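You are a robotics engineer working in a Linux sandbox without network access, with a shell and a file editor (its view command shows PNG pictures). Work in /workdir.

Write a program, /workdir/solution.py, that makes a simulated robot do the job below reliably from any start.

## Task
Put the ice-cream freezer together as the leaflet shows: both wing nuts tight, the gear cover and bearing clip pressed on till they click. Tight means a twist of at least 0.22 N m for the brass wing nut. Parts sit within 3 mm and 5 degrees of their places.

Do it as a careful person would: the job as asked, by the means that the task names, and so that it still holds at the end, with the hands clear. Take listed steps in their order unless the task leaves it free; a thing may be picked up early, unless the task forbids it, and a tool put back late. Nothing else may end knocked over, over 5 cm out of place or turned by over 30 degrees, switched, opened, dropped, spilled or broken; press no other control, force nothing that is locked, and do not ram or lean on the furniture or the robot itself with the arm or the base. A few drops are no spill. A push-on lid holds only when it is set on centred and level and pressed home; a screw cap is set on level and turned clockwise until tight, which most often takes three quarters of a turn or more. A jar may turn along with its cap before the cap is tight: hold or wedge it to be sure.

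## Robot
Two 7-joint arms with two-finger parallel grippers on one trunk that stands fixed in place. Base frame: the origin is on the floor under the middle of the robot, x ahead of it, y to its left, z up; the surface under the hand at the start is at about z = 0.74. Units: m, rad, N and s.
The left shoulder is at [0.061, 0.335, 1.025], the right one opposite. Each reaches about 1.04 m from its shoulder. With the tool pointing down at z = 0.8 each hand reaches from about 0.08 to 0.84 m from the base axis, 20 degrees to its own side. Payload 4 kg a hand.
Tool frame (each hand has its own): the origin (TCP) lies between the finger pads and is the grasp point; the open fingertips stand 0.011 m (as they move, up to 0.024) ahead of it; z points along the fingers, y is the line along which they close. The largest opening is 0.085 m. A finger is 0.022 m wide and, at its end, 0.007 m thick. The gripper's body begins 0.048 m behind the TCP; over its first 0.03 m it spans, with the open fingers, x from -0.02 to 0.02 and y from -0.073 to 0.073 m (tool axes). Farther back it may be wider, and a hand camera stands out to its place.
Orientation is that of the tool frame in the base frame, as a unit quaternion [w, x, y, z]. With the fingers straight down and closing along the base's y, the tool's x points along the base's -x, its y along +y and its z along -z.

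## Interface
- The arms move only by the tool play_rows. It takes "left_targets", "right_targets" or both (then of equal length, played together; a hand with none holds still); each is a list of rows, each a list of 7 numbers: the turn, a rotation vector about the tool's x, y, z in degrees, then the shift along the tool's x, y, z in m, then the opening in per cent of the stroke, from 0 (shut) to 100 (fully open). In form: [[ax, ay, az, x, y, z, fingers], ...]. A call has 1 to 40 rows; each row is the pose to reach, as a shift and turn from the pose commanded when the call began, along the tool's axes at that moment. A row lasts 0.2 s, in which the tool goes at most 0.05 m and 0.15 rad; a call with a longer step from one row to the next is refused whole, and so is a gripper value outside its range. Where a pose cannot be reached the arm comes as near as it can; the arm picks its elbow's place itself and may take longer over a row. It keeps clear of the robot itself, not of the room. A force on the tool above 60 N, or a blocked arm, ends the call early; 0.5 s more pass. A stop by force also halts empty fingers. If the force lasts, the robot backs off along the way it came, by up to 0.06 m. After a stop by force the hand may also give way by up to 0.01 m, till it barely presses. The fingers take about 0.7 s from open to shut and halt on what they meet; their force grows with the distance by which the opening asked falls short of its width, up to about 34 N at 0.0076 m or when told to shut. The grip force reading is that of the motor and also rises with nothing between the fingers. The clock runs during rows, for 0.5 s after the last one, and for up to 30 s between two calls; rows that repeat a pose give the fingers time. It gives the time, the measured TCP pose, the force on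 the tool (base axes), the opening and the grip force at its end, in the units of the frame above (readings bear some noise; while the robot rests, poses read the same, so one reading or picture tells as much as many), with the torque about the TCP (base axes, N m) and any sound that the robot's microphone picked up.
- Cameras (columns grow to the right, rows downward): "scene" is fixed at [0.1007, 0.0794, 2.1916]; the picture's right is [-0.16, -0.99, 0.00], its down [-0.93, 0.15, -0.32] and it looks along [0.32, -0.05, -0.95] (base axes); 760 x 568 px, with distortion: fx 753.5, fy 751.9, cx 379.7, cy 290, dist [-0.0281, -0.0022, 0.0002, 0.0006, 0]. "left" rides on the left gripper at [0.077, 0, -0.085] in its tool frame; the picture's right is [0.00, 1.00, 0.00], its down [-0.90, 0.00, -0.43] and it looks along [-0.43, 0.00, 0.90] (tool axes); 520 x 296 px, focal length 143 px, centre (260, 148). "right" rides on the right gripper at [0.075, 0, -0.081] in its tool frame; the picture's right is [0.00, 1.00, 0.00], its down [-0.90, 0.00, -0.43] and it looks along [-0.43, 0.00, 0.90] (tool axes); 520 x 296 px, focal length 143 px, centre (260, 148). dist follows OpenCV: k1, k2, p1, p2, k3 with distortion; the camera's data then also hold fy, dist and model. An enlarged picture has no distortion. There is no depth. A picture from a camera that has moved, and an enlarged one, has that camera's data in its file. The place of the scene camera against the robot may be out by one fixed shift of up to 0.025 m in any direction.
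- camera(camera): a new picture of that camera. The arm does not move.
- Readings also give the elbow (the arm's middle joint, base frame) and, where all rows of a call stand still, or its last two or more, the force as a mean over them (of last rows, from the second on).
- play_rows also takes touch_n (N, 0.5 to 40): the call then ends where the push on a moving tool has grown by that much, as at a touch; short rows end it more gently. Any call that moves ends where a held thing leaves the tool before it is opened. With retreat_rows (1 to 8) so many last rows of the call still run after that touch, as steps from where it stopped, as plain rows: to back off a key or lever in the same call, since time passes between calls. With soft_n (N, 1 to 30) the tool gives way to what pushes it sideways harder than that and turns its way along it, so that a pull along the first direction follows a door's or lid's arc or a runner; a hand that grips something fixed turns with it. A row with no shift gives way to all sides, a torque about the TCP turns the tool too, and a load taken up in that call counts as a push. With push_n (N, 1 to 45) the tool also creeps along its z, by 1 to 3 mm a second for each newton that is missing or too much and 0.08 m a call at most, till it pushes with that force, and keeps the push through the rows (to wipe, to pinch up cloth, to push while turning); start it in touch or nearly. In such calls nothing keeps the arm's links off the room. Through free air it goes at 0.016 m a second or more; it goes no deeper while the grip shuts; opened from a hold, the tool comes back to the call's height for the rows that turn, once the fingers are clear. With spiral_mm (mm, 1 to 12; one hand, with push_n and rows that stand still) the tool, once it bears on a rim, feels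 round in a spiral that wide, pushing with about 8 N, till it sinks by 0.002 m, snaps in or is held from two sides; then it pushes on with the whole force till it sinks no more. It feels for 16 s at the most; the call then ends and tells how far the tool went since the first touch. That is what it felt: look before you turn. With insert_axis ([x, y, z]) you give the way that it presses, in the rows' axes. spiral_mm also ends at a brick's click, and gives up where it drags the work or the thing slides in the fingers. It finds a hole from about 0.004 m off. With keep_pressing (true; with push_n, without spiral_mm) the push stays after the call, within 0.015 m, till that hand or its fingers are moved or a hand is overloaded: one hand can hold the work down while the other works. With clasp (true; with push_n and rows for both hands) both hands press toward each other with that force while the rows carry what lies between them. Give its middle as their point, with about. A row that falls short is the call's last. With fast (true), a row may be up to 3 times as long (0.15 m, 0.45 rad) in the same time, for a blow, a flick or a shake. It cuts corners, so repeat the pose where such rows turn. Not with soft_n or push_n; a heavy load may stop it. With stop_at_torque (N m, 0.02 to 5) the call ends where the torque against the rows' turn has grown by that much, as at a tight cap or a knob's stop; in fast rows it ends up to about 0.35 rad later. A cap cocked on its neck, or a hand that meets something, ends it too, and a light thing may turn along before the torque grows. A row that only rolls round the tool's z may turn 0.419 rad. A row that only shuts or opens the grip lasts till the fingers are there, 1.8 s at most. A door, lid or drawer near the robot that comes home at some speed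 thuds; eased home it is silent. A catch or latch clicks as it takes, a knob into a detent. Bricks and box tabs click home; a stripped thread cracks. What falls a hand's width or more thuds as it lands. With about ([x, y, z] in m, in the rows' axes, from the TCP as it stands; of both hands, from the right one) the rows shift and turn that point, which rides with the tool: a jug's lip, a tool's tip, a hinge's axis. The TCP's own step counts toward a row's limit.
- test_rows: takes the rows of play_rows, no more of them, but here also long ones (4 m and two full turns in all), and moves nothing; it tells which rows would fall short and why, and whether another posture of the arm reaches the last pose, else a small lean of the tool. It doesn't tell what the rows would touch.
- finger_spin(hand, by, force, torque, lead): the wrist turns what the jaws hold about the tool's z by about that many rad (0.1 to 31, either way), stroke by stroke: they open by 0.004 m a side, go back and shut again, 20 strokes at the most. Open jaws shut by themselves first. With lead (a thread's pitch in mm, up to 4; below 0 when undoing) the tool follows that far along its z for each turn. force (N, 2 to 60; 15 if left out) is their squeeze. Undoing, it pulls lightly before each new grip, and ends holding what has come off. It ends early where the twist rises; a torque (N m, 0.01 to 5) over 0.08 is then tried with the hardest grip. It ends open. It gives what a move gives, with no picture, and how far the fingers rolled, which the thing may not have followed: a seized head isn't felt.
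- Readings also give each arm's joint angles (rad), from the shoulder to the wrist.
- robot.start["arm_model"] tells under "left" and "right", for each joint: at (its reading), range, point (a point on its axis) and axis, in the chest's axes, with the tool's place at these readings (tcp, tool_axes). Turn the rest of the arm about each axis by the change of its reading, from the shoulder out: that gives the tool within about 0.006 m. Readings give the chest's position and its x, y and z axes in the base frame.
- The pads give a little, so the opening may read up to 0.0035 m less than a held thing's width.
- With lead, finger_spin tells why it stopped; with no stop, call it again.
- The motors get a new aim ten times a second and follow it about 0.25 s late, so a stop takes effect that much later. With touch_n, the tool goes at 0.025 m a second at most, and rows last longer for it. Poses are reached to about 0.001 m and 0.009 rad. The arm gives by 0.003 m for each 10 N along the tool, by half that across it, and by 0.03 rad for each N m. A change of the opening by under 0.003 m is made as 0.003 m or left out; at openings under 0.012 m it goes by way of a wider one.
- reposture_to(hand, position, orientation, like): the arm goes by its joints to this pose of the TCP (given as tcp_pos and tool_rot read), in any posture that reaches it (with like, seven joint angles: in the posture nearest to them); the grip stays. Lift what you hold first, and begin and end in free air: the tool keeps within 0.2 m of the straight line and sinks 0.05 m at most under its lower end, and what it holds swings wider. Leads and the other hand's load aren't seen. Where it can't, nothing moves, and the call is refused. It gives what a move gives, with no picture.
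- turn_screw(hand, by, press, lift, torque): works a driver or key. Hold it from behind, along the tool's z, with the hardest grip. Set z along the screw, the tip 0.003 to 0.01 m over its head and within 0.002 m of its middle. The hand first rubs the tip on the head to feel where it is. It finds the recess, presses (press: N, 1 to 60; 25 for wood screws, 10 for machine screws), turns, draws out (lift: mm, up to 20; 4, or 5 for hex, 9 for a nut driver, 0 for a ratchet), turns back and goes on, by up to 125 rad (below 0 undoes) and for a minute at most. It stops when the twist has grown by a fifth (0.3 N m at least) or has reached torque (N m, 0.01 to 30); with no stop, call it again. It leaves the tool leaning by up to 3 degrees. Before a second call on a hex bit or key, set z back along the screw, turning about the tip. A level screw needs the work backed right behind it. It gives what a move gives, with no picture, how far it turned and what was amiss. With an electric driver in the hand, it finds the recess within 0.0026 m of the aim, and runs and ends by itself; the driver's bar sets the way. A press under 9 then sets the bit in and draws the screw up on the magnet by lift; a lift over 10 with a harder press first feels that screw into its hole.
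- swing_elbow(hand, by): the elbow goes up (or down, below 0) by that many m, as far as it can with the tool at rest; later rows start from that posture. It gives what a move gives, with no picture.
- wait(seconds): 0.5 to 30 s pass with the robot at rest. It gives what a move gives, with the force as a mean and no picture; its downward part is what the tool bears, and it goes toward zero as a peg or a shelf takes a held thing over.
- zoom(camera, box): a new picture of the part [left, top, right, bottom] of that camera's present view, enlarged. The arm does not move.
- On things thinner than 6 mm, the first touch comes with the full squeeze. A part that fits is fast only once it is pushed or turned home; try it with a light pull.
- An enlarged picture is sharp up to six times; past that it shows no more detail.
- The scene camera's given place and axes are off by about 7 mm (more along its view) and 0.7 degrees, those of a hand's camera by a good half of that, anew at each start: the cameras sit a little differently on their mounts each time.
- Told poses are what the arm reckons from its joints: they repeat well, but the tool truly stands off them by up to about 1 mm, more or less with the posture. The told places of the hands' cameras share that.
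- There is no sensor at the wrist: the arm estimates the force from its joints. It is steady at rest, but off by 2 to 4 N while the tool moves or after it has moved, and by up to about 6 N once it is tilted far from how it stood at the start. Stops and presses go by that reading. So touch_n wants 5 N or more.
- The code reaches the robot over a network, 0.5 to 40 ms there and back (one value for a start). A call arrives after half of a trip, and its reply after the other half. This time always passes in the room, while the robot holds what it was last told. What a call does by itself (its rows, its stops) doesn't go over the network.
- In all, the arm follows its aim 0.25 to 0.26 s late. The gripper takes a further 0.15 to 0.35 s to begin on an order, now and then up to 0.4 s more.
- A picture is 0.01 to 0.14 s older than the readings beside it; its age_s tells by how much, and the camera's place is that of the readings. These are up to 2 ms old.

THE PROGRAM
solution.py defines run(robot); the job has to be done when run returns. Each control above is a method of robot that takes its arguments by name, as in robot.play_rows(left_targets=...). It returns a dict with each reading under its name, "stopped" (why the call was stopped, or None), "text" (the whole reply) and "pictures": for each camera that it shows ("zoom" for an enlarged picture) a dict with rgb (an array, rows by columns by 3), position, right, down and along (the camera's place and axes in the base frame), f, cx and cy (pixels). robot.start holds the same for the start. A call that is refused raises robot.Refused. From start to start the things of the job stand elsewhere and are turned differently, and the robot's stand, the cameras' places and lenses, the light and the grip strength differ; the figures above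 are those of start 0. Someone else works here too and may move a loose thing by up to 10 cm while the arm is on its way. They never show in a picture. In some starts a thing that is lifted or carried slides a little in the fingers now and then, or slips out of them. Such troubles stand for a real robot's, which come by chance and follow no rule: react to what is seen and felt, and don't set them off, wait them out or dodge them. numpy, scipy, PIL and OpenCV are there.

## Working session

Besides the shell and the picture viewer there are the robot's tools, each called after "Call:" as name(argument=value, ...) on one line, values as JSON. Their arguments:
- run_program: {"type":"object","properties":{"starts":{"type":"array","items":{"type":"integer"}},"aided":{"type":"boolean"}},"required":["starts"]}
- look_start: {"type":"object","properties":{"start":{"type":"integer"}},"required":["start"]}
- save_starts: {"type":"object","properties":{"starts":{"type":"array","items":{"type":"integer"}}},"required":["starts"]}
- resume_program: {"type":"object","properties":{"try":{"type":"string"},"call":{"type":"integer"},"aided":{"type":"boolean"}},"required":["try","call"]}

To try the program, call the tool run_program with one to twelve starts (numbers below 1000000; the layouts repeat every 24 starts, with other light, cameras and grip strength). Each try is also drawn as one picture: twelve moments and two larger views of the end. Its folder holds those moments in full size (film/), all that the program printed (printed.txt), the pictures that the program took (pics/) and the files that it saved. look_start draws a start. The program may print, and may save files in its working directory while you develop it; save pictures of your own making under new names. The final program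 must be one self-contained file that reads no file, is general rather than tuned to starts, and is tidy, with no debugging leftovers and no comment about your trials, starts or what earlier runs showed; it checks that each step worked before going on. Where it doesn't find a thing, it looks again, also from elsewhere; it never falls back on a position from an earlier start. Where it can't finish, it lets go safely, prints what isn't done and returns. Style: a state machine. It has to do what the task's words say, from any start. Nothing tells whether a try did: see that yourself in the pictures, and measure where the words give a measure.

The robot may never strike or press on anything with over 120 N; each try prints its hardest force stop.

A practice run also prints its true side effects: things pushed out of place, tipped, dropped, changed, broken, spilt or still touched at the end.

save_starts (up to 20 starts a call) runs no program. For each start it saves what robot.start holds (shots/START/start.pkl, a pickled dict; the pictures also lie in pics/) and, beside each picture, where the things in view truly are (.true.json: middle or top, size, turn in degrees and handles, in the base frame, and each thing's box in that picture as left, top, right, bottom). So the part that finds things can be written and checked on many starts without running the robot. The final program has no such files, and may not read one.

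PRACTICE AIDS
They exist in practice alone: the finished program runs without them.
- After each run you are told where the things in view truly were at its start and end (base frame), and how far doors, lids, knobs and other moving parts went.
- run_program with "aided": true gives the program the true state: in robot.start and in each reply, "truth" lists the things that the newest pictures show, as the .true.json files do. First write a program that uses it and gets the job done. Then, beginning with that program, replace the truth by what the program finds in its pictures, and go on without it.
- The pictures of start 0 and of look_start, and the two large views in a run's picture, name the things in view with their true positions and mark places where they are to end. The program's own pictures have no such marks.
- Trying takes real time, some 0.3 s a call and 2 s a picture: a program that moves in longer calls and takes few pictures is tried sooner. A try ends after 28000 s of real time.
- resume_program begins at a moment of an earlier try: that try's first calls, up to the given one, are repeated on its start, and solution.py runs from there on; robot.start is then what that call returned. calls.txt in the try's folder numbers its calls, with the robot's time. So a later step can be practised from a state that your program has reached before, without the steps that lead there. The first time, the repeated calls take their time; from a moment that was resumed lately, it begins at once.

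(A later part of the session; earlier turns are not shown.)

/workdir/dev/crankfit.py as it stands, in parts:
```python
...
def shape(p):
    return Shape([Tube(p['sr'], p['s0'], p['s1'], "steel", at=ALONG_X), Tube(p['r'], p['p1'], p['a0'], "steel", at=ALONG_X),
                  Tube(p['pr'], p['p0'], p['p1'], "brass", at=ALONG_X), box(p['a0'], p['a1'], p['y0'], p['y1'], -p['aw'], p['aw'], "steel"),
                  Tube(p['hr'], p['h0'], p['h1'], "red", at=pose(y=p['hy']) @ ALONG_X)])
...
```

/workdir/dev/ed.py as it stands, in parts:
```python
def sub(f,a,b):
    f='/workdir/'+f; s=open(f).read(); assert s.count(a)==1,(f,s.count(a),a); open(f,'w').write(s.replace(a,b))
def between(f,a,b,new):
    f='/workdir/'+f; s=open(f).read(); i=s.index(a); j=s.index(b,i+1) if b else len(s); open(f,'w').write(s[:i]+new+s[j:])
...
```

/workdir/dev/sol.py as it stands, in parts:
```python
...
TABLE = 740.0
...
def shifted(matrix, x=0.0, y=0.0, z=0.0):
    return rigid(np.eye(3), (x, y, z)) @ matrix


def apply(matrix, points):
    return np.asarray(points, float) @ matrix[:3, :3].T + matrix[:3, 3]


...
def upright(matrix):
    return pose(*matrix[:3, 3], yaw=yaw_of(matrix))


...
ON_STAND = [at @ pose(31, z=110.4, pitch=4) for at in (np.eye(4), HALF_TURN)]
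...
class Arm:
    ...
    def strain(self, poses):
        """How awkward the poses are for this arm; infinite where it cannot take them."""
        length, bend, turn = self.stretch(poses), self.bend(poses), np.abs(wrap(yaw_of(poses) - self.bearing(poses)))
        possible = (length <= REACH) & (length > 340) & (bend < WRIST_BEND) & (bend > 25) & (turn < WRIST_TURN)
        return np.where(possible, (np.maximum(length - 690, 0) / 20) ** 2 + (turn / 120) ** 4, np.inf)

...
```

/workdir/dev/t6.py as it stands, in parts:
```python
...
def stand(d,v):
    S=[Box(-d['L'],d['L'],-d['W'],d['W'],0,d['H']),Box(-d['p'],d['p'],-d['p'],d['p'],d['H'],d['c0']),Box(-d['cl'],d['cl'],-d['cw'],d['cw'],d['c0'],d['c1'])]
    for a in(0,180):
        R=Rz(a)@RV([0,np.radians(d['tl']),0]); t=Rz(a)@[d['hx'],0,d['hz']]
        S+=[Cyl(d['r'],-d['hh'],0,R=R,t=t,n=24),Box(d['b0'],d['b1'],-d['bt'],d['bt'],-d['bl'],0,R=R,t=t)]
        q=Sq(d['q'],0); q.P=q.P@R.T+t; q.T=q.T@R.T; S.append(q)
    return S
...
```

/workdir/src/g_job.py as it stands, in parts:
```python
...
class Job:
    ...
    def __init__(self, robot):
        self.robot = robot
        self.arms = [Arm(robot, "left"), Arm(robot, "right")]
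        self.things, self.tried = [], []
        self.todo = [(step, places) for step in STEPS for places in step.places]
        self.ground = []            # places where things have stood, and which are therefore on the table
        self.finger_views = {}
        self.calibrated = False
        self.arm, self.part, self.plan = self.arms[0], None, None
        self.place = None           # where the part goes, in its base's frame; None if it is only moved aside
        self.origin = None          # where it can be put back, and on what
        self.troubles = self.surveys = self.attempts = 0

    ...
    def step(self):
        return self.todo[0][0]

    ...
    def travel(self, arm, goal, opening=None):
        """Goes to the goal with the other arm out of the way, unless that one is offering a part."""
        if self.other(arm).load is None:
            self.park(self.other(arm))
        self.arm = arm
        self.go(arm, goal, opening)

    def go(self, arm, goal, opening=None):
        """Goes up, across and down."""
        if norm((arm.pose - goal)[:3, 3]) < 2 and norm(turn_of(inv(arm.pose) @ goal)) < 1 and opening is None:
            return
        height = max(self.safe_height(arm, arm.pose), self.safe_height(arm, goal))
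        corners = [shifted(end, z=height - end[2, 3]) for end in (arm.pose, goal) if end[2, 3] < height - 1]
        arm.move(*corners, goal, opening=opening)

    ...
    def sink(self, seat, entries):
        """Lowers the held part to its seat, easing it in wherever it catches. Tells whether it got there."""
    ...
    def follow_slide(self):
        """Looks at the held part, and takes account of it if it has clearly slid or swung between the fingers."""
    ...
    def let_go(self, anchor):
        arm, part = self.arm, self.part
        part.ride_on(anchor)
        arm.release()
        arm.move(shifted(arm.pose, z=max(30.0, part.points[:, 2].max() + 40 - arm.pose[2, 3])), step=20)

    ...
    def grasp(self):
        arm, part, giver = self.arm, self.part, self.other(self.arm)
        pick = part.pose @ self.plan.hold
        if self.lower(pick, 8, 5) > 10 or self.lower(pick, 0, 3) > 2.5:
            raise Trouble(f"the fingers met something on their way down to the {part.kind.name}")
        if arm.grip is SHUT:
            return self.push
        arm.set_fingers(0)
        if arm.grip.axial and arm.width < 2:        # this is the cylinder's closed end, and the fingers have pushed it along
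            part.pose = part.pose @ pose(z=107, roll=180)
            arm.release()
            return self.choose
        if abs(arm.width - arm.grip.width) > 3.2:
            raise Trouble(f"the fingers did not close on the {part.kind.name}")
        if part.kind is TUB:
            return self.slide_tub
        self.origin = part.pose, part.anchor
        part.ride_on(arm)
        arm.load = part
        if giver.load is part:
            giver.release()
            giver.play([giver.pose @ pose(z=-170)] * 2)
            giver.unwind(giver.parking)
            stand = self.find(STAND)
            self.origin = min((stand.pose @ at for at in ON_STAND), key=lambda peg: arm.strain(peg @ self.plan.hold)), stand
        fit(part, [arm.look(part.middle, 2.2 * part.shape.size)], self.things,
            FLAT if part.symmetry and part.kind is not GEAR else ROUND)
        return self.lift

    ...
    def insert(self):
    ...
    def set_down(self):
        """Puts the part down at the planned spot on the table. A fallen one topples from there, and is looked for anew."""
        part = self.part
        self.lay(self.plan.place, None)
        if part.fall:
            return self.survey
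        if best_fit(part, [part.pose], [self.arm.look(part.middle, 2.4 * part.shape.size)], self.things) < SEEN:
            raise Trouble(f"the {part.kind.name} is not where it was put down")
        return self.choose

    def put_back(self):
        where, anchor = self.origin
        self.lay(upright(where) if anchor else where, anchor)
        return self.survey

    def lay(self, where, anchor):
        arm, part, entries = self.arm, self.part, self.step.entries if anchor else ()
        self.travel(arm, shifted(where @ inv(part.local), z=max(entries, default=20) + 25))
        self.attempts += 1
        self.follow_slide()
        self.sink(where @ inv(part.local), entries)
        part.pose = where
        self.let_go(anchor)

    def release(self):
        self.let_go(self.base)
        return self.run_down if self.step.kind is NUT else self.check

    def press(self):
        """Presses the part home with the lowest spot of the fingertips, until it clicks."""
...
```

View /workdir/pics/m.png

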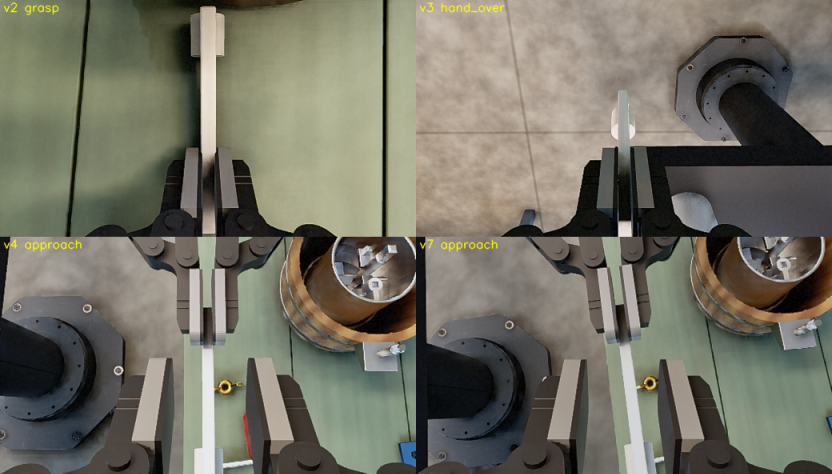

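```bash
cd /workdir; python3 - <<'EOF'
import sys; sys.path.insert(0,'dev')
from ed import *
sub(J,'''        self.origin = None          # where it can be put back, and on what
''','''        self.origin = None          # where it can be put back, on what, and how it is held
''')
sub(J,'''        self.origin = part.pose, part.anchor
''','''        self.origin = part.pose, part.anchor, self.plan.hold
''')
sub(J,'''            self.origin = min((stand.pose @ at for at in ON_STAND), key=lambda peg: arm.strain(peg @ self.plan.hold)), stand
''','''            peg = min((stand.pose @ at for at in ON_STAND), key=lambda peg: arm.strain(peg @ self.plan.hold))
            self.origin = peg, stand, self.plan.hold
''')
sub(J,'''        self.lay(self.plan.place, None)
''','''        self.lay(self.plan.place, None, self.plan.hold)
''')
between(J,'''    def put_back(self):''','''    def release(self):''','''    def put_back(self):
        where, anchor, hold = self.origin
        self.lay(upright(where) if anchor else where, anchor, hold)
        return self.survey

    def lay(self, where, anchor, hold):
        """Lets the part down, feeling its way from as high as it would hang if it had swung, and lets go."""
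        arm, part, entries = self.arm, self.part, self.step.entries if anchor else ()
        tool, hang = where @ hold, norm(apply(part.local, part.shape.points)[:, ::2], axis=1).max()
        self.travel(arm, shifted(tool, z=max(TABLE + hang - tool[2, 3], 20, *entries) + 20))
        self.attempts += 1
        if anchor:
            self.follow_slide()
            tool = where @ inv(part.local)
        self.sink(tool, entries)
        part.pose = where
        self.let_go(anchor)

''')
EOF
cat dev/ed.py; sed -n '/def set_down/,/def press/p' src/g_job.py; grep -n "lay\b\|origin" dev/*.py | grep -v "^dev/sol.py" | head; ./build.sh hook resume stopafter
```

```text
def sub(f,a,b):
    f='/workdir/'+f; s=open(f).read(); assert s.count(a)==1,(f,s.count(a),a); open(f,'w').write(s.replace(a,b))
def between(f,a,b,new):
    f='/workdir/'+f; s=open(f).read(); i=s.index(a); j=s.index(b,i+1) if b else len(s); open(f,'w').write(s[:i]+new+s[j:])
J='src/g_job.py'; P='src/b_parts.py'; V='src/c_vision.py'; A='src/d_arm.py'; S='src/e_search.py'; L='src/f_plan.py'; G='src/a_geometry.py'
    def set_down(self):
        """Puts the part down at the planned spot on the table. A fallen one topples from there, and is looked for anew."""
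        part = self.part
        self.lay(self.plan.place, None, self.plan.hold)
        if part.fall:
            return self.survey
        if best_fit(part, [part.pose], [self.arm.look(part.middle, 2.4 * part.shape.size)], self.things) < SEEN:
            raise Trouble(f"the {part.kind.name} is not where it was put down")
        return self.choose

    def put_back(self):
        where, anchor, hold = self.origin
        self.lay(upright(where) if anchor else where, anchor, hold)
        return self.survey

    def lay(self, where, anchor, hold):
        """Lets the part down, feeling its way from as high as it would hang if it had swung, and lets go."""
        arm, part, entries = self.arm, self.part, self.step.entries if anchor else ()
        tool, hang = where @ hold, norm(apply(part.local, part.shape.points)[:, ::2], axis=1).max()
        self.travel(arm, shifted(tool, z=max(TABLE + hang - tool[2, 3], 20, *entries) + 20))
        self.attempts += 1
        if anchor:
            self.follow_slide()
            tool = where @ inv(part.local)
        self.sink(tool, entries)
        part.pose = where
        self.let_go(anchor)

    def release(self):
        self.let_go(self.base)
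        return self.run_down if self.step.kind is NUT else self.check

    def press(self):
dev/c0.py:2:D0=dict(ltx=-2.75,lty=-4.3,ltz=1.5,lax=.19,lay=.22,laz=.49,rtx=7.35,rty=5.1,rtz=-7.3,rax=.46,ray=.55,raz=.06)
dev/clipdbg.py:12:        tool=part.pose@holds[i]; h=hand_shape(grips[i].width+grips[i].play,grips[i].width,True)
dev/detdbg.py:5:def test(views,lay,kind):
dev/detdbg.py:6:    truth=true_things(lay); order=(TUB,CAN, STAND, DASHER, FRAME, LID, CRANK, COVER, SCRAPER, GEAR, SPACER, CLIP, NUT)
dev/detdbg.py:14:            for v in sorted(views,key=lambda v:norm(v.camera[:2,3]-x.middle[:2]))[:3]: ims.append(overlay(v,[t])); tags.append(kind.name)
dev/dettest.py:5:def test(tag,views,truth,lay):
dev/dettest.py:6:    R.start=pickle.load(open(f'/workdir/shots/{lay}/start.pkl','rb')); job=Job(R); t0=time.time()
dev/dropper.py:16:    part.anchor, part.local = None, s.origin[0]
dev/handlook.py:10:        try: l.play([tool(a) for a in np.linspace(max(roll - 90, 0), roll, 15)])
dev/lietest.py:20:        b=max(res,key=lambda x:x[0]); ims.append(overlay(v,[b[1]])); tags.append(f'{r[4:]} v{k} {res.index(b)}')
```

Call:
resume_program(try="028_start263", call=271, aided=true)

```text
start 263: the program ran to its end; ended at 848 s after 184 calls; force stops 0; side effects: none; picture: runs/031_start263/film.png
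truly, at the start (base frame, m): wooden freezer tub middle [0.65, 0.034, 0.827], turned -91.0 degrees; cream cylinder middle [0.831, 0.015, 0.802], turned 57.0 degrees; dasher middle [0.622, 0.258, 0.82], turned -104.0 degrees; white scraper middle [0.733, 0.391, 0.804], turned -69.0 degrees; white scraper middle [0.709, 0.454, 0.804], turned 111.0 degrees; cylinder lid middle [0.843, 0.209, 0.749], turned -151.0 degrees; blue gear frame middle [0.774, -0.27, 0.76], turned -84.0 degrees; black spacer middle [0.6, 0.45, 0.753], turned -8.0 degrees; black spacer middle [0.819, 0.453, 0.753], turned -37.0 degrees; brass crown gear middle [0.603, -0.253, 0.751], turned -91.0 degrees; freezer crank middle [0.51, -0.207, 0.751], turned 166.0 degrees; brass wing nut middle [0.495, -0.091, 0.751], turned -169.0 degrees; brass wing nut middle [0.666, -0.492, 0.751], turned -134.0 degrees; blue gear cover middle [0.784, -0.175, 0.754], turned -83.0 degrees; black bearing clip middle [0.608, -0.356, 0.75], turned -96.0 degrees
truly, at the end (base frame, m): wooden freezer tub middle [0.652, 0.014, 0.827], turned -93.0 degrees; cream cylinder middle [0.652, 0.015, 0.814], turned 80.0 degrees; dasher middle [0.653, 0.015, 0.836], turned -91.0 degrees; white scraper middle [0.653, -0.01, 0.82], turned -91.0 degrees; white scraper middle [0.653, 0.04, 0.82], turned 89.0 degrees; cylinder lid middle [0.843, 0.209, 0.749], turned -151.0 degrees; blue gear frame middle [0.774, -0.27, 0.76], turned -84.0 degrees; black spacer middle [0.6, 0.45, 0.753], turned -8.0 degrees; black spacer middle [0.819, 0.453, 0.753], turned -37.0 degrees; brass crown gear middle [0.603, -0.253, 0.751], turned -91.0 degrees; freezer crank middle [0.51, -0.207, 0.751], turned 166.0 degrees; brass wing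 nut middle [0.495, -0.091, 0.751], turned -169.0 degrees; brass wing nut middle [0.666, -0.492, 0.751], turned -134.0 degrees; blue gear cover middle [0.784, -0.175, 0.754], turned -83.0 degrees; black bearing clip middle [0.608, -0.356, 0.75], turned -96.0 degrees; leaflet middle [1.025, 0.035, 0.873], turned -90.0 degrees
left 10 t 848.2
```

```bash
cd /workdir; python3 dev/lg.py 031_start263 20 190 "" 200 | grep -v "LOCATE" | grep -v "FIT.*\(spacer\|nut\|clip\|crown\|cover\|crank\|lid\|dasher\|stand\|cylinder\|frame\)" | grep -v "w8[45]" | cut -c1-185 | head -120
```

```text
20 l 1r t (664.7 202.4 778.0 -86.7 -30.1 0.4) e(0.2 0.3 1.3) F(2 -1 4) Tz-0.31 w6.1 J49,97,1234  
21 l 3r t (664.5 202.4 778.0 -86.3 -30.1 -0.2) e(0 0.3 6.3) F(1 -0 3) Tz-0.32 w6.1 J50,96,1232 TOUCH
22 l 2r  (664.7 202.3 778.0 -86.3 -30.1 -0.2) e(0.1 -0.1 3.0) F(-0 -0 6) Tz-0.31 w6.1 J50,96,1232  
23 l 2r  (665.1 202.2 777.9 -86.4 -30.0 -0.1) e(0.4 -0.1 2.9) F(-1 0 11) Tz-0.30 w6.1 J50,96,1232  
24 l 2r  (665.3 202.1 777.8 -86.4 -30.1 -0.1) e(0.4 -0.2 2.9) F(-2 1 15) Tz-0.31 w6.1 J50,96,1232  
24 SUNK scraper False 10.1 off (0.8 0)
25 l 2r  (664.9 202.1 776.8 -86.6 -30.1 0) e(-1.3 0.3 -9.8) F(1 -0 0) Tz-0.20 w19.9 J50,96,1232  
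26 l 4r  (664.7 202.3 810.3 -86.5 -30.0 0.1) e(-0.2 0.2 0.3) F(1 0 1) Tz-0.25 w19.9 J53,95,1251  
26 == survey scraper
55 FIT#5 tub [8, 15, 7] share 0.25 d(2.9 1.1 0 0 0 -2.2) (651.5 31.4 740.0 -92.8) TRUE (652 14 740) yaw -93 tilt 0
55 FIT#6 tub [8, 15, 7] share 0.76 d(0 0 0 0) (651.8 13.6 740.0 86.6) TRUE (652 14 740) yaw -93 tilt 0
55 FIT#7 tub [8, 15, 7] share 0.76 d(0 0 0 0 0 42.0) (651.8 13.7 740.0 -93.4) TRUE (652 14 740) yaw -93 tilt 0
55 FIT#13 scraper [5] share 0.31 d(6.5 1.7 0 0 0 26.1) (706.0 458.1 849.9 136.7 3.6 1.8) TRUE (664 221 763) yaw 93 tilt 79
55 FIT#14 scraper [5, 6] share 0.37 d(0.2 -0.3 0 0 0 -8.7) (731.4 394.2 850.4 -78.2 4.0 -0.6) TRUE (664 221 763) yaw 93 tilt 79
85 FIT#21 tub [8, 29, 15] share 0.73 d(0.3 -0.2 0 0 0 0.1) (651.6 13.3 740.0 -93.3) TRUE (652 14 740) yaw -93 tilt 0
85 FIT#22 tub [8, 29, 15] share 0.72 d(0 0 0 0 0 42.0) (651.6 13.3 740.0 -93.3) TRUE (652 14 740) yaw -93 tilt 0
85 FIT#30 scraper [5, 19] share 0.29 d(-2.5 -0.3 0 0 0 12.8) (711.0 450.4 850.6 123.4 3.9 0.9) TRUE (664 221 763) yaw 93 tilt 79
85 FIT#31 scraper [5, 19, 6] share 0.34 d(3.7 -1.1 0 0 0 -18.3) (731.9 390.8 850.1 -87.8 3.8 -1.3) TRUE (664 221 763) yaw 93 tilt 79
85 FIT#32 scraper [24, 7, 6] share 0.48 d(0 0 0 -0.1 -0.3 0) (673.3 132.3 747.5 177.0 14.0 -90.0) TRUE (664 221 763) yaw 93 tilt 79
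85 FIT#33 scraper [24, 7, 6] share 0.43 d(0 0 0 0) (653.3 132.7 747.5 0.7 14.0 90.0) TRUE (664 221 763) yaw 93 tilt 79
85 FIT#34 scraper [24, 7, 6] share 0.78 d(0 0 0 0) (669.0 130.8 751.0 93.2 -78.8 0) TRUE (664 221 763) yaw 93 tilt 79
85 FIT#35 scraper [24, 7, 6] share 0.52 d(0 0.1 0 -0.1) (671.7 132.9 759.4 -85.4 90.0 0) TRUE (664 221 763) yaw 93 tilt 79
85 == choose scraper
85 PLAN left reloc scraper cost 4.2 (664.2 216.9 767.7 -86.8 -20.0 0) -> (664.2 216.9 767.7 -86.8 -20.0 0) cpu 0
85 == approach scraper
87 l 27r  (664.3 216.7 810.2 -87.0 -20.1 0.1) e(0.1 -0.2 0.2) F(1 0 -0) Tz-0.16 w20.4 J58,102,1276  
88 FIT#53 scraper [32] share 0.84 d(0.2 0.7 -0.8 -0.1) (668.2 131.6 751.0 93.1 -78.8 0) TRUE (664 221 763) yaw 93 tilt 79
88 FIT#54 scraper [32] share 0.35 d(-39.7 9.9 -59.0 -22.6 -90.5 0) (679.0 130.7 747.5 -176.7 14.0 -90.0) TRUE (664 221 763) yaw 93 tilt 79
88 FIT#55 scraper [32] share 0.39 d(-37.4 -9.3 -53.9 21.0 -84.3 0) (673.9 222.2 747.5 -176.9 14.0 90.0) TRUE (664 221 763) yaw 93 tilt 79
88 FIT#56 scraper [32] share 0.84 d(9.4 -46.0 -47.6 91.3 0 18.1) (668.2 131.6 750.9 93.1 -78.8 0) TRUE (664 221 763) yaw 93 tilt 79
88 FIT#57 scraper [32] share 0.74 d(0 43.2 -48.3 -93.3) (668.3 134.4 759.4 -86.7 90.0 0) TRUE (664 221 763) yaw 93 tilt 79
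89 l 2r  (664.0 217.3 804.3 -87.1 -20.0 0.1) e(0.4 -0.5 0.3) F(1 1 0) Tz-0.06 w20.4 J58,103,1274  
90 FIT#58 scraper [33] share 0.84 d(-0.1 -0.2 0.4 0) (668.5 131.2 751.0 93.1 -78.8 0) TRUE (664 221 763) yaw 93 tilt 79
90 == grasp scraper
91 l 6r t (663.7 217.3 775.5 -87.1 -20.0 0.1) e(-0.1 -0.1 -0.2) F(2 -0 2) Tz-0.21 w20.4 J54,104,1259  
92 l 3r t (663.6 217.4 767.4 -86.3 -20.0 -0.4) e(-0.2 0 -0.3) F(3 -0 2) Tz-0.19 w20.4 J54,104,1254  
93 l 2r  (663.7 217.4 767.4 -86.3 -20.1 -0.4) e(0.1 0 0) F(3 -0 2) Tz-0.18 w6.1 J54,104,1254  
94 FIT#59 scraper [34] share 0.78 d(0 -0.5 -0.2 0.2) (669.0 131.5 751.0 93.3 -78.8 0) TRUE (669 221 763) yaw 86 tilt 79
94 == lift scraper
95 l 3r  (663.1 217.3 774.8 -86.3 -20.0 -0.4) e(-0.6 -0.1 0.4) F(1 0 1) Tz-0.07 w6.1 J55,103,1258  
96 l 4r  (664.5 217.4 792.4 -86.3 -20.0 -0.4) e(0.8 0 0) F(1 1 1) Tz-0.20 w6.1 J57,102,1266  
96 == hand_over scraper
97 l 27r  (439.3 415.6 1065.5 -13.1 -3.3 0.2) e(39.3 -34.4 -14.5) F(2 0 1) Tz0.15 w0 J75,33,1440 the held thing left the tool{heard: thud
97 !! Trouble: the scraper has slipped out of the fingers
97 == recover scraper
98 l 2r  (439.4 415.3 1065.5 -13.1 -3.2 0.1) e(-225.1 197.9 273.1) F(2 0 1) Tz0.12 w19.9 J75,33,1440  
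99 l 7r  (439.0 415.9 1148.3 -13.1 -3.2 0.3) e(-0.4 0.6 0.2) F(1 -1 2) Tz0.15 w19.9 J90,32,1441  
100 l reposture_to {position: [0.4, 0.45, 1.08], orientation: [0, 1.0, 0, 0], like: [-0.33, 0.15, 0, 1.55, 0, 1.4, 0.33]} (399.5 449.8 1080.2 -0.1 -0.1 0)  F(2 -0 2) Tz0.17 w19.9 J80,20
100 == survey scraper
129 FIT#60 tub [39, 46, 38] share 0.76 d(-0.5 0.1 0 0 0 -0.1) (651.8 13.8 740.0 -93.4) TRUE (652 14 740) yaw -93 tilt 0
129 FIT#61 tub [39, 46, 38] share 0.75 d(0 0 0 0 0 42.0) (651.7 13.8 740.0 -93.4) TRUE (652 14 740) yaw -93 tilt 0
129 FIT#69 scraper [36, 37] share 0.27 d(-2.3 0.8 0 0 0 -8.3) (710.1 450.2 850.6 101.9 4.0 -0.6) TRUE (453 410 763) yaw 154 tilt 79
129 FIT#70 scraper [37, 36, 38] share 0.35 d(-0.6 -0.3 0 0 0 -12.9) (730.9 394.9 850.4 -82.6 3.9 -0.9) TRUE (453 410 763) yaw 154 tilt 79
129 FIT#71 scraper [41, 35, 40] share 0.45 d(0.1 0 -0.1 0.1 0.2 0) (533.1 370.5 747.5 -126.6 14.0 -90.0) TRUE (453 410 763) yaw 154 tilt 79
129 FIT#72 scraper [41, 35, 40] share 0.44 d(0.1 0 0 0 0.1 0) (531.8 366.4 747.5 71.8 14.0 90.0) TRUE (453 410 763) yaw 154 tilt 79
129 FIT#73 scraper [41, 35, 40] share 0.74 d(0 0 0 0) (534.7 371.3 751.0 153.7 -78.8 0) TRUE (453 410 763) yaw 154 tilt 79
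129 FIT#74 scraper [41, 35, 40] share 0.51 d(0 0 -0.1 0.1) (534.5 373.8 759.4 -25.3 90.0 0) TRUE (453 410 763) yaw 154 tilt 79
129 == choose scraper
129 PLAN left reloc scraper cost 0 (475.4 400.7 765.3 -26.3) -> (475.4 400.7 765.3 -26.3) cpu 0
129 == approach scraper
131 l 13r  (475.4 400.3 810.2 -26.3 0.1 0) e(0 -0.4 0.2) F(2 -0 -0) Tz0.19 w19.1 J37,47,1372  
132 FIT#92 scraper [49] share 0.83 d(0.1 0.4 -0.6 0.1) (533.9 371.3 751.0 153.8 -78.8 0) TRUE (453 410 763) yaw 154 tilt 79
132 FIT#93 scraper [49] share 0.44 d(17.1 -4.3 1.6 6.5 26.0 0) (445.2 403.3 747.5 63.2 14.0 -90.0) TRUE (453 410 763) yaw 154 tilt 79
132 FIT#94 scraper [49] share 0.41 d(-23.7 -5.9 -7.6 6.3 -25.3 0) (454.5 422.1 747.5 -116.0 14.0 90.0) TRUE (453 410 763) yaw 154 tilt 79
132 FIT#95 scraper [49] share 0.83 d(17.0 -20.4 -85.7 150.8 0 29.9) (533.9 371.3 750.9 153.8 -78.8 0) TRUE (453 410 763) yaw 154 tilt 79
132 FIT#96 scraper [49] share 0.65 d(0 21.1 -89.0 -153.9) (535.9 370.5 759.4 -26.1 90.0 0) TRUE (453 410 763) yaw 154 tilt 79
133 l 2r  (475.3 400.2 804.0 -26.3) e(0.6 -0.3 0) F(1 -1 -0) Tz0.16 w19.1 J36,47,1369  
134 FIT#97 scraper [50] share 0.84 d(0 0 0 0.1) (533.9 371.2 751.0 153.9 -78.8 0) TRUE (453 410 763) yaw 154 tilt 79
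134 == grasp scraper
135 l 7r t (474.3 400.7 773.7 -25.8 0.1 0) e(-0.3 0.3 0.4) F(1 -0 2) Tz0.10 w19.1 J31,48,1353  
136 l 3r t (474.8 399.6 765.3 -26.3 0.1 0) e(0.2 -0.8 0) F(2 1 2) Tz0.14 w19.1 J30,48,1348  
137 l 2r  (474.5 399.9 765.2 -26.3 0.1 0) e(-0.3 0.3 -0.1) F(2 1 1) Tz0.10 w6.1 J30,48,1348  
138 FIT#98 scraper [51] share 0.82 d(0 0.6 0 0) (533.6 370.7 751.0 153.8 -78.8 0) TRUE (451 408 762) yaw 157 tilt 80
138 == lift scraper
139 l 3r  (474.4 399.8 772.5 -26.3 0.1 0) e(-0.1 -0.1 0.3) F(2 1 0) Tz-0.03 w6.1 J31,48,1352  
140 l 4r  (474.5 399.8 789.3 -26.3 0.1 0) e(0 -0.1 -0.9) F(1 -0 0) Tz0.07 w6.1 J34,47,1362  
140 == hand_over scraper
141 l 14r  (398.1 451.1 1080.3 -0.2 -0.1 -0.2) e(-1.9 1.1 0.3) F(1 -1 1) Tz0.03 w6.1 J80,23,1443  
142 FIT#99 scraper [52] share 0.59 d(-0.3 0 0 0 -0.2 0) (464.2 450.8 1066.0 178.9 -78.8 1.0) TRUE (373 452 1073) yaw 179 tilt 83
142 FIT#100 scraper [52] share 0.78 d(-4.9 0.1 -0.8 -0.2 -4.4 0.1) (464.3 450.7 1061.4 178.9 -83.0 0.8) TRUE (373 452 1073) yaw 179 tilt 83
142 SLIDE scraper (0.2 -0.1 -4.9 -0.2 -4.4 0.1) true (-91 1 6) tilt 83 cpu 0.5
143 l reposture_to {position: [0.47, -0.06, 1.08], orientation: [0.47, 0.53, -0.53, 0.47], like: [-0.33, 0.15, 0, 1.55, 0, 1.4, 0.33]} (469.9 -59.9 1080.0 -88.1 -83.3 -2.1)  F(2 3 -0) T
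143 == choose scraper
143 PLAN right  scraper cost 2.2 (470.1 -93.6 1156.8 89.9 -19.7 0.2) -> (654.1 26.5 879.0 87.0 -20.0 0) cpu 0
143 == approach scraper
144 r 26r  (469.9 -92.2 1185.4 89.7 -19.5 0.1) e(-0.2 1.4 -1.4) F(2 -2 -2) Tz0.00 w22.9 J100,83,1417  
145 FIT#101 scraper [53] share 0.81 d(-1.2 0.2 0 0 0 0.4) (469.8 -87.7 1143.5 90.3 0.3 0.2) TRUE (470 -87 1144) yaw 90 tilt 0
146 r 2r  (469.7 -95.0 1181.2 90.6 -19.5 0.1) e(-0.2 -0.2 0.4) F(2 -0 -2) Tz-0.06 w22.9 J99,85,1417  
147 FIT#102 scraper [54] share 0.81 d(0.2 0.1 0 0 0 0.2) (469.7 -87.5 1143.5 90.5 0.3 0.2) TRUE (470 -87 1144) yaw 90 tilt 0
147 == grasp scraper
148 r 4r t (470.1 -94.3 1164.1 90.5 -20.0 0.2) e(0.3 0.3 -0.7) F(1 -1 0) Tz0.05 w22.9 J96,86,1418  
149 r 3r t (469.9 -94.8 1156.6 90.0 -19.5 0.2) e(0.1 -0.2 -0.2) F(2 -1 -2) Tz0.10 w22.9 J95,86,1418  
150 r 2r  (469.9 -94.9 1156.5 90.0 -19.5 0.2) e(0 -0.1 -0.1) F(2 -1 -2) Tz0.07 w14.5 J95,86,1418  
151 l 2r  (470.0 -59.9 1080.0 -88.1 -83.2 -2.0) e(0.1 0 0) F(2 3 -1) Tz-0.54 w19.9 J15,98,1156  
152 l 5r  (469.7 108.8 1100.6 -88.5 -83.2 -1.4) e(-0.7 -0.1 0.6) F(1 4 -3) Tz-0.60 w19.9 J39,96,1180  
153 l reposture_to {position: [0.4, 0.45, 1.08], orientation: [0, 1.0, 0, 0], like: [-0.33, 0.15, 0, 1.55, 0, 1.4, 0.33]} (399.5 449.8 1080.0 0 0 -0.2)  F(2 -1 1) Tz0.03 w19.9 J80,19,14
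154 FIT#103 scraper [55] share 0.80 d(-0.1 -0.1 0 0) (469.9 -87.6 1143.5 90.5 0.3 0.2) TRUE (470 -87 1144) yaw 90 tilt 0
154 == lift scraper
155 r 3r  (469.7 -94.9 1164.0 90.0 -19.5 0.2) e(-0.2 0.1 0.5) F(2 -1 -4) Tz0.06 w14.5 J96,85,1418  
156 r 4r  (469.8 -95.2 1181.1 90.2 -20.0 -0.3) e(-0.1 -0.2 -0.4) F(2 -1 -3) Tz0.16 w14.5 J98,84,1419  
156 == aim scraper
157 r 9r  (636.3 -44.8 1053.7 86.5 -20.0 0.3) e(-0.1 0.4 -0.8) F(-0 -1 -1) Tz0.05 w14.5 J95,83,1312  
158 FIT#104 tub [56] share 0.76 d(0.3 -0.3 0 0) (651.5 13.5 740.0 -93.4) TRUE (652 14 740) yaw -93 tilt 0
158 FIT#105 tub [56] share 0.74 d(-0.4 1.1 0 0 0 21.8) (652.6 13.3 740.0 -92.6) TRUE (652 14 740) yaw -93 tilt 0
159 r 2r  (652.3 -46.4 1040.0 86.7 -19.6 -0.3) e(-0.4 0.5 0.5) F(1 1 -2) Tz0.06 w14.5 J94,83,1300  
160 == insert scraper
161 r 6r  (652.8 28.6 1001.7 88.7 -19.9 0.3) e(-0.2 0.3 0) F(0 -2 -3) Tz0.21 w14.5 J92,78,1266  
162 FIT#107 scraper [58] share 0.79 d(0 0 0 0) (652.9 36.0 988.8 89.3 -0.2 0.3) TRUE (653 37 989) yaw 89 tilt 0
162 FIT#108 scraper [58] share 0.79 d(0.1 0 0.5 0 0.1 0.1) (652.9 36.1 989.2 89.4 -0.1 0.3) TRUE (653 37 989) yaw 89 tilt 0
162 held scraper (0 0 0 0) true (0 1 0) tilt 0 cpu 0.4
163 r 2r  (653.2 27.8 996.2 88.8 -20.0 -0.2) e(0.2 -0.5 0.5) F(1 -1 -4) Tz0.02 w14.5 J90,79,1268  
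164 r 2r t (653.6 24.1 992.8 88.6 -19.3 0.3) e(0.6 -0.2 0.1) F(0 0 -2) Tz-0.07 w14.5 J91,79,1265  
165 r 3r t (652.5 24.2 987.7 88.8 -20.0 -0.2) e(-0.5 -0.1 0) F(2 -0 -2) Tz0.11 w14.5 J89,81,1269  
166 r 6r t (653.1 24.2 979.3 88.8 -20.0 -0.2) e(0.1 -0.1 -0.4) F(2 -2 -2) Tz0.20 w14.5 J88,81,1267  
167 r 4r t (652.8 30.1 962.1 88.6 -19.7 0.3) e(-0.2 -0.7 -0.6) F(1 -3 -3) Tz0.03 w14.5 J87,82,1257  
168 r 2r t (652.4 31.2 958.1 88.7 -19.7 0.2) e(-0.6 0.4 0.4) F(2 -3 -2) Tz0.09 w14.5 J87,82,1256  
169 r 6r t (653.4 30.7 950.3 89.0 -20.0 -0.2) e(0.4 -0.1 0.6) F(2 -2 -2) Tz-0.03 w14.5 J85,83,1257  
170 r 10r t (653.3 28.5 903.4 88.9 -19.7 -0.1) e(0.3 0.2 0.7) F(2 -1 -2) Tz0.10 w14.5 J80,87,1246  
171 r 3r t (653.5 28.5 896.1 88.8 -19.6 -0.1) e(0.5 0.2 -1.6) F(1 -2 -2) Tz0.08 w14.5 J79,87,1243  
172 r 5r t (652.1 27.9 890.0 88.6 -20.1 0.3) e(-0.9 -0.4 0.3) F(2 -2 -2) Tz0.01 w14.5 J78,88,1242  
```

```bash
cd /workdir; python3 dev/lg.py 031_start263 0 26 "" 200 | grep -v "LOCATE" | cut -c1-185 | sed -n '5,60p'; cat dev/trace.py | head -20; python3 dev/trace.py 031_start263 "wooden freezer tub"
```

```text
1 l 12r  (663.4 201.5 809.5 -86.0 -29.7 -0.2) e(-1.2 -0.1 -0.5) F(3) Tz-0.31 w20.4 J54,102,1263  
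2 FIT#0 scraper [0] share 0.86 d(0.1 0.5 -0.3 -0.1) (669.3 124.0 751.0 93.7 -78.8 0) TRUE (663 214 763) yaw 94 tilt 79
3 l 2r  (664.4 202.3 804.6 -86.0 -30.2 -0.2) e(0.1 0.4 0.6) F(2 1 -0) Tz-0.26 w20.4 J54,102,1259  
4 FIT#1 scraper [1] share 0.86 d(0 -0.2 -0.2 0) (669.5 124.2 751.0 93.7 -78.8 0) TRUE (663 214 763) yaw 94 tilt 79
4 == grasp scraper
5 l 6r t (664.7 202.0 774.9 -86.8 -30.3 0.4) e(0.2 -0.1 -0.8) F(1 -0 0) Tz-0.23 w20.4 J51,104,1242  
6 l 3r t (664.4 202.4 768.4 -85.9 -29.8 -0.2) e(-0.1 0.3 0.7) F(3 -2 0) Tz-0.32 w20.4 J50,104,1239  
7 l 2r  (664.4 202.4 768.4 -86.0 -29.6 -0.1) e(0 0 0) F(3 -2 0) Tz-0.33 w6.1 J50,104,1239  
8 FIT#2 scraper [2] share 0.81 d(0 -0.2 0.2 0.3) (669.8 124.1 751.0 94.0 -78.8 0) TRUE (664 214 763) yaw 94 tilt 79
8 == lift scraper
9 l 3r  (664.5 202.5 775.2 -85.9 -29.8 -0.2) e(0.1 0.1 -0.2) F(2 -0 0) Tz-0.47 w6.1 J51,103,1243  
10 l 4r  (664.1 202.4 793.3 -86.0 -29.6 -0.1) e(-0.3 0 -0.1) F(2) Tz-0.34 w6.1 J52,102,1254  
10 == hand_over scraper
11 l 29r  (400.3 449.7 1080.2 -0.1 0.3 -0.1) e(0.3 -0.3 0.2) F(2 -0 1) Tz0.16 w6.1 J81,22,1442  
12 FIT#3 scraper [3] share 0.48 d(-0.1 -0.1 0 0 -0.1 0) (459.6 449.6 1025.8 -0.2 -71.2 -179.9) TRUE (461 450 1029) yaw 0 tilt 116
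12 FIT#4 scraper [3] share 0.76 d(-8.5 -0.1 -2.4 -0.1 -6.8 0) (454.7 449.6 1018.6 -0.1 -64.4 180.0) TRUE (461 450 1029) yaw 0 tilt 116
12 SLIDE scraper (-5.0 0.1 -7.3 -0.1 -6.8 0) true (1 0 4) tilt 116 cpu 0.4
13 !! Trouble: it found no way there; nothing moved
13 == recover scraper
13 == put_back scraper
14 l 27r  (668.0 203.9 849.8 -86.3 -30.9 0.7) e(3.5 1.8 4.5) F(1 2 6) Tz-0.33 w6.1 J58,101,1280  
15 l 2r  (662.5 202.7 840.6 -86.5 -28.8 -0.1) e(-2.0 0.6 -4.7) F(1 3 -2) Tz-0.37 w6.1 J58,100,1280  
15 !! Trouble: the left arm could not reach its goal
15 == recover scraper
16 l 14r  (662.6 201.8 1021.9 -86.4 -29.1 -0.2) e(0.1 -0.9 1.1) F(2 0 1) Tz-0.15 w6.1 J81,89,1334  
17 l reposture_to {position: [0.4, 0.45, 1.08], orientation: [0, 1.0, 0, 0], like: [-0.33, 0.15, 0, 1.55, 0, 1.4, 0.33]} (399.5 449.6 1080.5 0 0 0.2)  F(2 0 1) Tz0.13 w6.1 J80,20,1443  
17 == put_back scraper
18 l 27r  (664.9 201.7 845.4 -86.0 -30.3 -0.2) e(0.4 -0.4 0.1) F(1 1 1) Tz-0.11 w6.1 J56,93,1270  
19 l 14r t (665.0 202.3 778.0 -86.2 -29.8 0.3) e(0.5 0.2 1.3) F(1 0 3) Tz-0.35 w6.1 J49,96,1235  
20 l 1r t (664.7 202.4 778.0 -86.7 -30.1 0.4) e(0.2 0.3 1.3) F(2 -1 4) Tz-0.31 w6.1 J49,97,1234  
21 l 3r t (664.5 202.4 778.0 -86.3 -30.1 -0.2) e(0 0.3 6.3) F(1 -0 3) Tz-0.32 w6.1 J50,96,1232 TOUCH
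22 l 2r  (664.7 202.3 778.0 -86.3 -30.1 -0.2) e(0.1 -0.1 3.0) F(-0 -0 6) Tz-0.31 w6.1 J50,96,1232  
23 l 2r  (665.1 202.2 777.9 -86.4 -30.0 -0.1) e(0.4 -0.1 2.9) F(-1 0 11) Tz-0.30 w6.1 J50,96,1232  
24 l 2r  (665.3 202.1 777.8 -86.4 -30.1 -0.1) e(0.4 -0.2 2.9) F(-2 1 15) Tz-0.31 w6.1 J50,96,1232  
24 SUNK scraper False 10.1 off (0.8 0)
25 l 2r  (664.9 202.1 776.8 -86.6 -30.1 0) e(-1.3 0.3 -9.8) F(1 -0 0) Tz-0.20 w19.9 J50,96,1232  
26 l 4r  (664.7 202.3 810.3 -86.5 -30.0 0.1) e(-0.2 0.2 0.3) F(1 0 1) Tz-0.25 w19.9 J53,95,1251  
26 == survey scraper
"""trace.py RUN name : changes of the true pose of things with that name"""
import pickle,sys,numpy as np
D=pickle.load(open(f'/workdir/runs/{sys.argv[1]}/dev.pkl','rb')); seen=[]
for i,v in enumerate(D['views']):
    for t in v['truth']:
        if sys.argv[2] in t['name']:
            x=np.r_[np.array(t['centre'])*1000,t['yaw'],t['tilt']]
            if not any(np.abs(x-y).max()<3 for y in seen[-3:]): seen.append(x); print(i,v['call'],v['state'],x.round())
0 2 approach [650.  34. 827. -91.   0.]
3 12 hand_over [652.  16. 827. -93.   0.]
```

```bash
cd /workdir; sed -n 1,30p src/a_geometry.py; sed -n '/^class Solid/,$p' src/a_geometry.py | head -150; cat dev/plantest.py
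```

```text
"""Assembles the hand-cranked ice-cream freezer, step by step as the leaflet shows.

Every part is a small model made of prisms and tubes. The models are fitted to the pictures of the hand cameras, and
they also serve to choose grasps that are within reach and clear of everything else.
Lengths are in mm and angles in degrees; a pose is a 4 x 4 matrix.
"""
from contextlib import suppress
from dataclasses import dataclass, field, replace
from functools import cached_property, lru_cache
from itertools import product

import cv2
import numpy as np
from numpy.linalg import inv, norm
from scipy.ndimage import distance_transform_edt
from scipy.spatial import ConvexHull
from scipy.spatial.transform import Rotation

TABLE = 740.0


class Trouble(Exception):
    """Something did not go as planned; the text says what."""


# ---------------------------------------------------------------------------------------------------------- geometry

def rigid(rotation, position):
    matrix = np.eye(4)
    matrix[:3, :3], matrix[:3, 3] = rotation, position
import sys,os,pickle,time; os.chdir('/tmp'); sys.path.insert(0,'/workdir/dev')
from surv import *
class R: Refused=Exception
for s in eval(sys.argv[1]):
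    R.start=pickle.load(open(f'/workdir/shots/{s}/start.pkl','rb')); job=Job(R); job.things=true_things(s); stand=job.find(STAND)
    for t,at in zip(job.loose(SCRAPER),ON_STAND): t.anchor=stand; t.local=at
    tub=job.find(TUB); tub.done=True; tub.pose=pose(*tub.pose[:3,3],yaw=wrap(yaw_of(tub.pose)+45,180)-45)
    job.ground=[p[:2] for t in job.things for p in t.points if p[2]<TABLE+2]
    o=f'{s}:'; t0=time.time()
    while job.todo:
        try: job.choose()
        except Trouble as e:
            o+=f' **{job.part.kind.name}**'
            if job.part.kind is TUB: break
            p=job.loose(job.step.kind)[0]; p.pose=job.base.pose@job.todo[0][1][0]; p.done=True; job.todo.pop(0); continue
        p=job.part; lean=Rotation.from_matrix((job.plan.hold@DOWN)[:3,:3]).as_euler('ZYX',degrees=True)[1]
        o+=f" {'>'*(job.place is None)}{p.kind.name.split()[-1][:3]}{job.plan.arm.side[0].upper()}{lean:.0f}"
        if p.kind is not TUB and job.place is None: o+=str(job.plan.place[:2,3])
        if p.kind is TUB: o+=str(np.round([*(job.plan.place-p.pose)[:2,3],wrap(yaw_of(job.plan.place)-yaw_of(p.pose))]))
        p.anchor=None; p.pose=job.plan.place
        if p.kind is CAN and job.place is not None: p.pose=pose(*p.pose[:3,3],yaw=yaw_of(tub.pose))
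        if job.place is not None:
            if p.kind is NUT: p.pose=p.pose@pose(z=-7.7)
            p.pose=job.base.pose@job.step.rests[0] if job.step.rests else p.pose; p.done=True; job.todo.pop(0)
    print(o.replace('-0','0'),f'{time.time()-t0:.0f}s',flush=True)
```

```bash
cd /workdir; sed -n '70,232p' src/a_geometry.py
```

```text
def unit(vectors):
    return vectors / (norm(vectors, axis=-1, keepdims=True) + 1e-12)


def along_lines(starts, ends, spacing=1.5, most=30):
    """Points spread along straight lines, with the direction of the line at each."""
    points, tangents = [], []
    for a, b in zip(np.asarray(starts, float), np.asarray(ends, float)):
        count = int(np.clip(norm(b - a) / spacing, 1, most))
        points.append(a + np.outer((np.arange(count) + 1) / (count + 1), b - a))
        tangents.append(np.tile(unit(b - a), (count, 1)))
    return np.concatenate(points), np.concatenate(tangents)


def along_circle(radius, z):
    angles = np.linspace(0, 2 * np.pi, int(np.clip(4 * radius, 20, 120)), endpoint=False)
    cos, sin = np.cos(angles), np.sin(angles)
    return np.c_[radius * cos, radius * sin, np.full(len(cos), z)], np.c_[-sin, cos, 0 * cos]


def joined(pairs):
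    return tuple(np.concatenate(column) for column in zip(*pairs))


def spread(low, high, spacing=5.0):
    return np.linspace(low, high, int(np.ceil(abs(high - low) / spacing)) + 1)


class Prism:
    """A convex outline drawn out from z0 to z1, in the frame `at` of its part."""

    def __init__(self, outline, z0, z1, colour=None, at=np.eye(4), drawn=True):
        outline = np.array(outline, float)
        hull = ConvexHull(outline)
        self.outline, self.z0, self.z1 = outline[hull.vertices], z0, z1
        self.colour, self.at, self.drawn = colour, at, drawn
        self.normals = np.r_[np.c_[hull.equations[:, :2], np.zeros(len(hull.equations))], [[0, 0, 1], [0, 0, -1]]]
        self.offsets = np.r_[-hull.equations[:, 2], z1, -z0]
        self.corners = np.array([(x, y, z) for z in (z0, z1) for x, y in self.outline])

    @cached_property
    def frame_lines(self):
        low, high = np.split(self.corners, 2)
        return along_lines(np.r_[low, high, low], np.r_[np.roll(low, 1, 0), np.roll(high, 1, 0), high])

    def edges(self, eye):
        return self.frame_lines

    def skin(self):
        rim = np.r_[self.outline, along_lines(self.outline, np.roll(self.outline, 1, 0), 5.0, 99)[0]]
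        low, high = self.outline.min(0), self.outline.max(0)
        face = np.array(list(product(spread(low[0], high[0]), spread(low[1], high[1]), (self.z0, self.z1))))
        return np.r_[[(x, y, z) for x, y in rim for z in spread(self.z0, self.z1)], face[self.gap(face) < 1e-6]]

    def gap(self, points):
        return (self.normals @ points.T - self.offsets[:, None]).max(0)

    def hides(self, points, eye, margin):
        room = self.offsets + margin - points @ self.normals.T
        rate = (eye - points) @ self.normals.T
        rate[np.abs(rate) < 1e-9] = 1e-9
        enters = np.where(rate < 0, room / rate, 0).max(1)
        leaves = np.where(rate > 0, room / rate, 1).min(1)
        return np.maximum(enters, 0) < np.minimum(leaves, 1)


def box(x0, x1, y0, y1, z0, z1, colour=None, **options):
    return Prism(list(product((x0, x1), (y0, y1))), z0, z1, colour, **options)


class Tube:
    """A cylinder about the z axis of the frame `at`, hollow if it has a bore."""

    def __init__(self, radius, z0, z1, colour=None, bore=0.0, at=np.eye(4), drawn=True):
        self.radius, self.bore, self.z0, self.z1 = radius, bore, z0, z1
        self.colour, self.at, self.drawn = colour, at, drawn

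    @cached_property
    def rims(self):
        return joined(along_circle(r, z) for r in (self.radius, self.bore) if r for z in (self.z0, self.z1))

    def edges(self, eye):
        half = np.arccos(min(1.0, self.radius / max(np.hypot(eye[0], eye[1]), 1e-6)))
        angles = np.arctan2(eye[1], eye[0]) + np.array([half, -half])
        feet = np.c_[self.radius * np.cos(angles), self.radius * np.sin(angles), [self.z0] * 2]
        return joined([self.rims, along_lines(feet, feet + (0, 0, self.z1 - self.z0))])

    def skin(self):
        rings = set(product({self.radius, self.bore or self.radius}, spread(self.z0, self.z1)))
        rings |= set(product(spread(self.bore, self.radius), (self.z0, self.z1)))
        return np.array([(r * np.cos(a), r * np.sin(a), z) for r, z in rings
                         for a in np.linspace(0, 2 * np.pi, int(1.3 * r) + 4, endpoint=False)])

    def gap(self, points):
        r = np.hypot(points[:, 0], points[:, 1])
        inner = self.bore - r if self.bore else -r - self.radius
        return np.max([r - self.radius, inner, self.z0 - points[:, 2], points[:, 2] - self.z1], axis=0)

    def hides(self, points, eye, margin):
        ray = eye - points
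        rise = np.where(np.abs(ray[:, 2]) < 1e-9, 1e-9, ray[:, 2])
        ends = (np.array([[self.z0 - margin], [self.z1 + margin]]) - points[:, 2]) / rise
        first, last = np.clip(np.sort(ends, axis=0), 0, 1)
        nearest = np.clip(-(points[:, :2] * ray[:, :2]).sum(1) / ((ray[:, :2] ** 2).sum(1) + 1e-12), first, last)
        least, *outer = (norm(points[:, :2] + ray[:, :2] * t[:, None], axis=1) for t in (nearest, first, last))
        return (last > first) & (least < self.radius + margin) & (np.maximum(*outer) > self.bore - margin)


def circle(radius, z, x=0.0, y=0.0):
    points, tangents = along_circle(radius, z)
    return points + (x, y, 0), tangents


def square(half, z, x=0.0):
    corners = np.array([(x + half, half, z), (x - half, half, z), (x - half, -half, z), (x + half, -half, z)])
    return along_lines(corners, np.roll(corners, 1, 0), 1.0)


class Shape:
    """Solids, and marks: further edges that show in a picture."""

    def __init__(self, solids, marks=()):
        self.solids, self.marks = solids, list(marks)
        self.into = [inv(solid.at) for solid in solids]

    @cached_property
    def points(self):
        return np.concatenate([apply(solid.at, solid.skin()) for solid in self.solids])

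    @cached_property
    def middle(self):
        return (self.points.min(0) + self.points.max(0)) / 2

    @cached_property
    def size(self):
        return norm(self.points - self.middle, axis=1).max()

    def resting(self, where):
        """The pose, shifted so that the shape stands on the level z = 0 and is centred over the origin."""
        points = apply(where, self.points)
        return shifted(where, *-(points.min(0) + points.max(0))[:2] / 2, -points[:, 2].min())

    def edges(self, eye):
        """The edges that the shape itself does not hide from an eye."""
        pairs = list(self.marks)
        for solid, into in zip(self.solids, self.into):
            if solid.drawn:
                points, tangents = solid.edges(apply(into, eye))
                pairs.append((apply(solid.at, points), tangents @ solid.at[:3, :3].T))
        points, tangents = joined(pairs)
        seen = ~self.hides(points, eye, -0.15)
        return points[seen], tangents[seen]

    def hides(self, points, eye, margin):
        hidden = np.zeros(len(points), bool)
        for solid, into in zip(self.solids, self.into):
            hidden |= solid.hides(apply(into, points), apply(into, eye), margin)
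        return hidden

    def gap(self, points):
        """About the distance of each point from the shape; below zero inside it."""
        return np.min([solid.gap(apply(into, points)) for solid, into in zip(self.solids, self.into)], axis=0)
```

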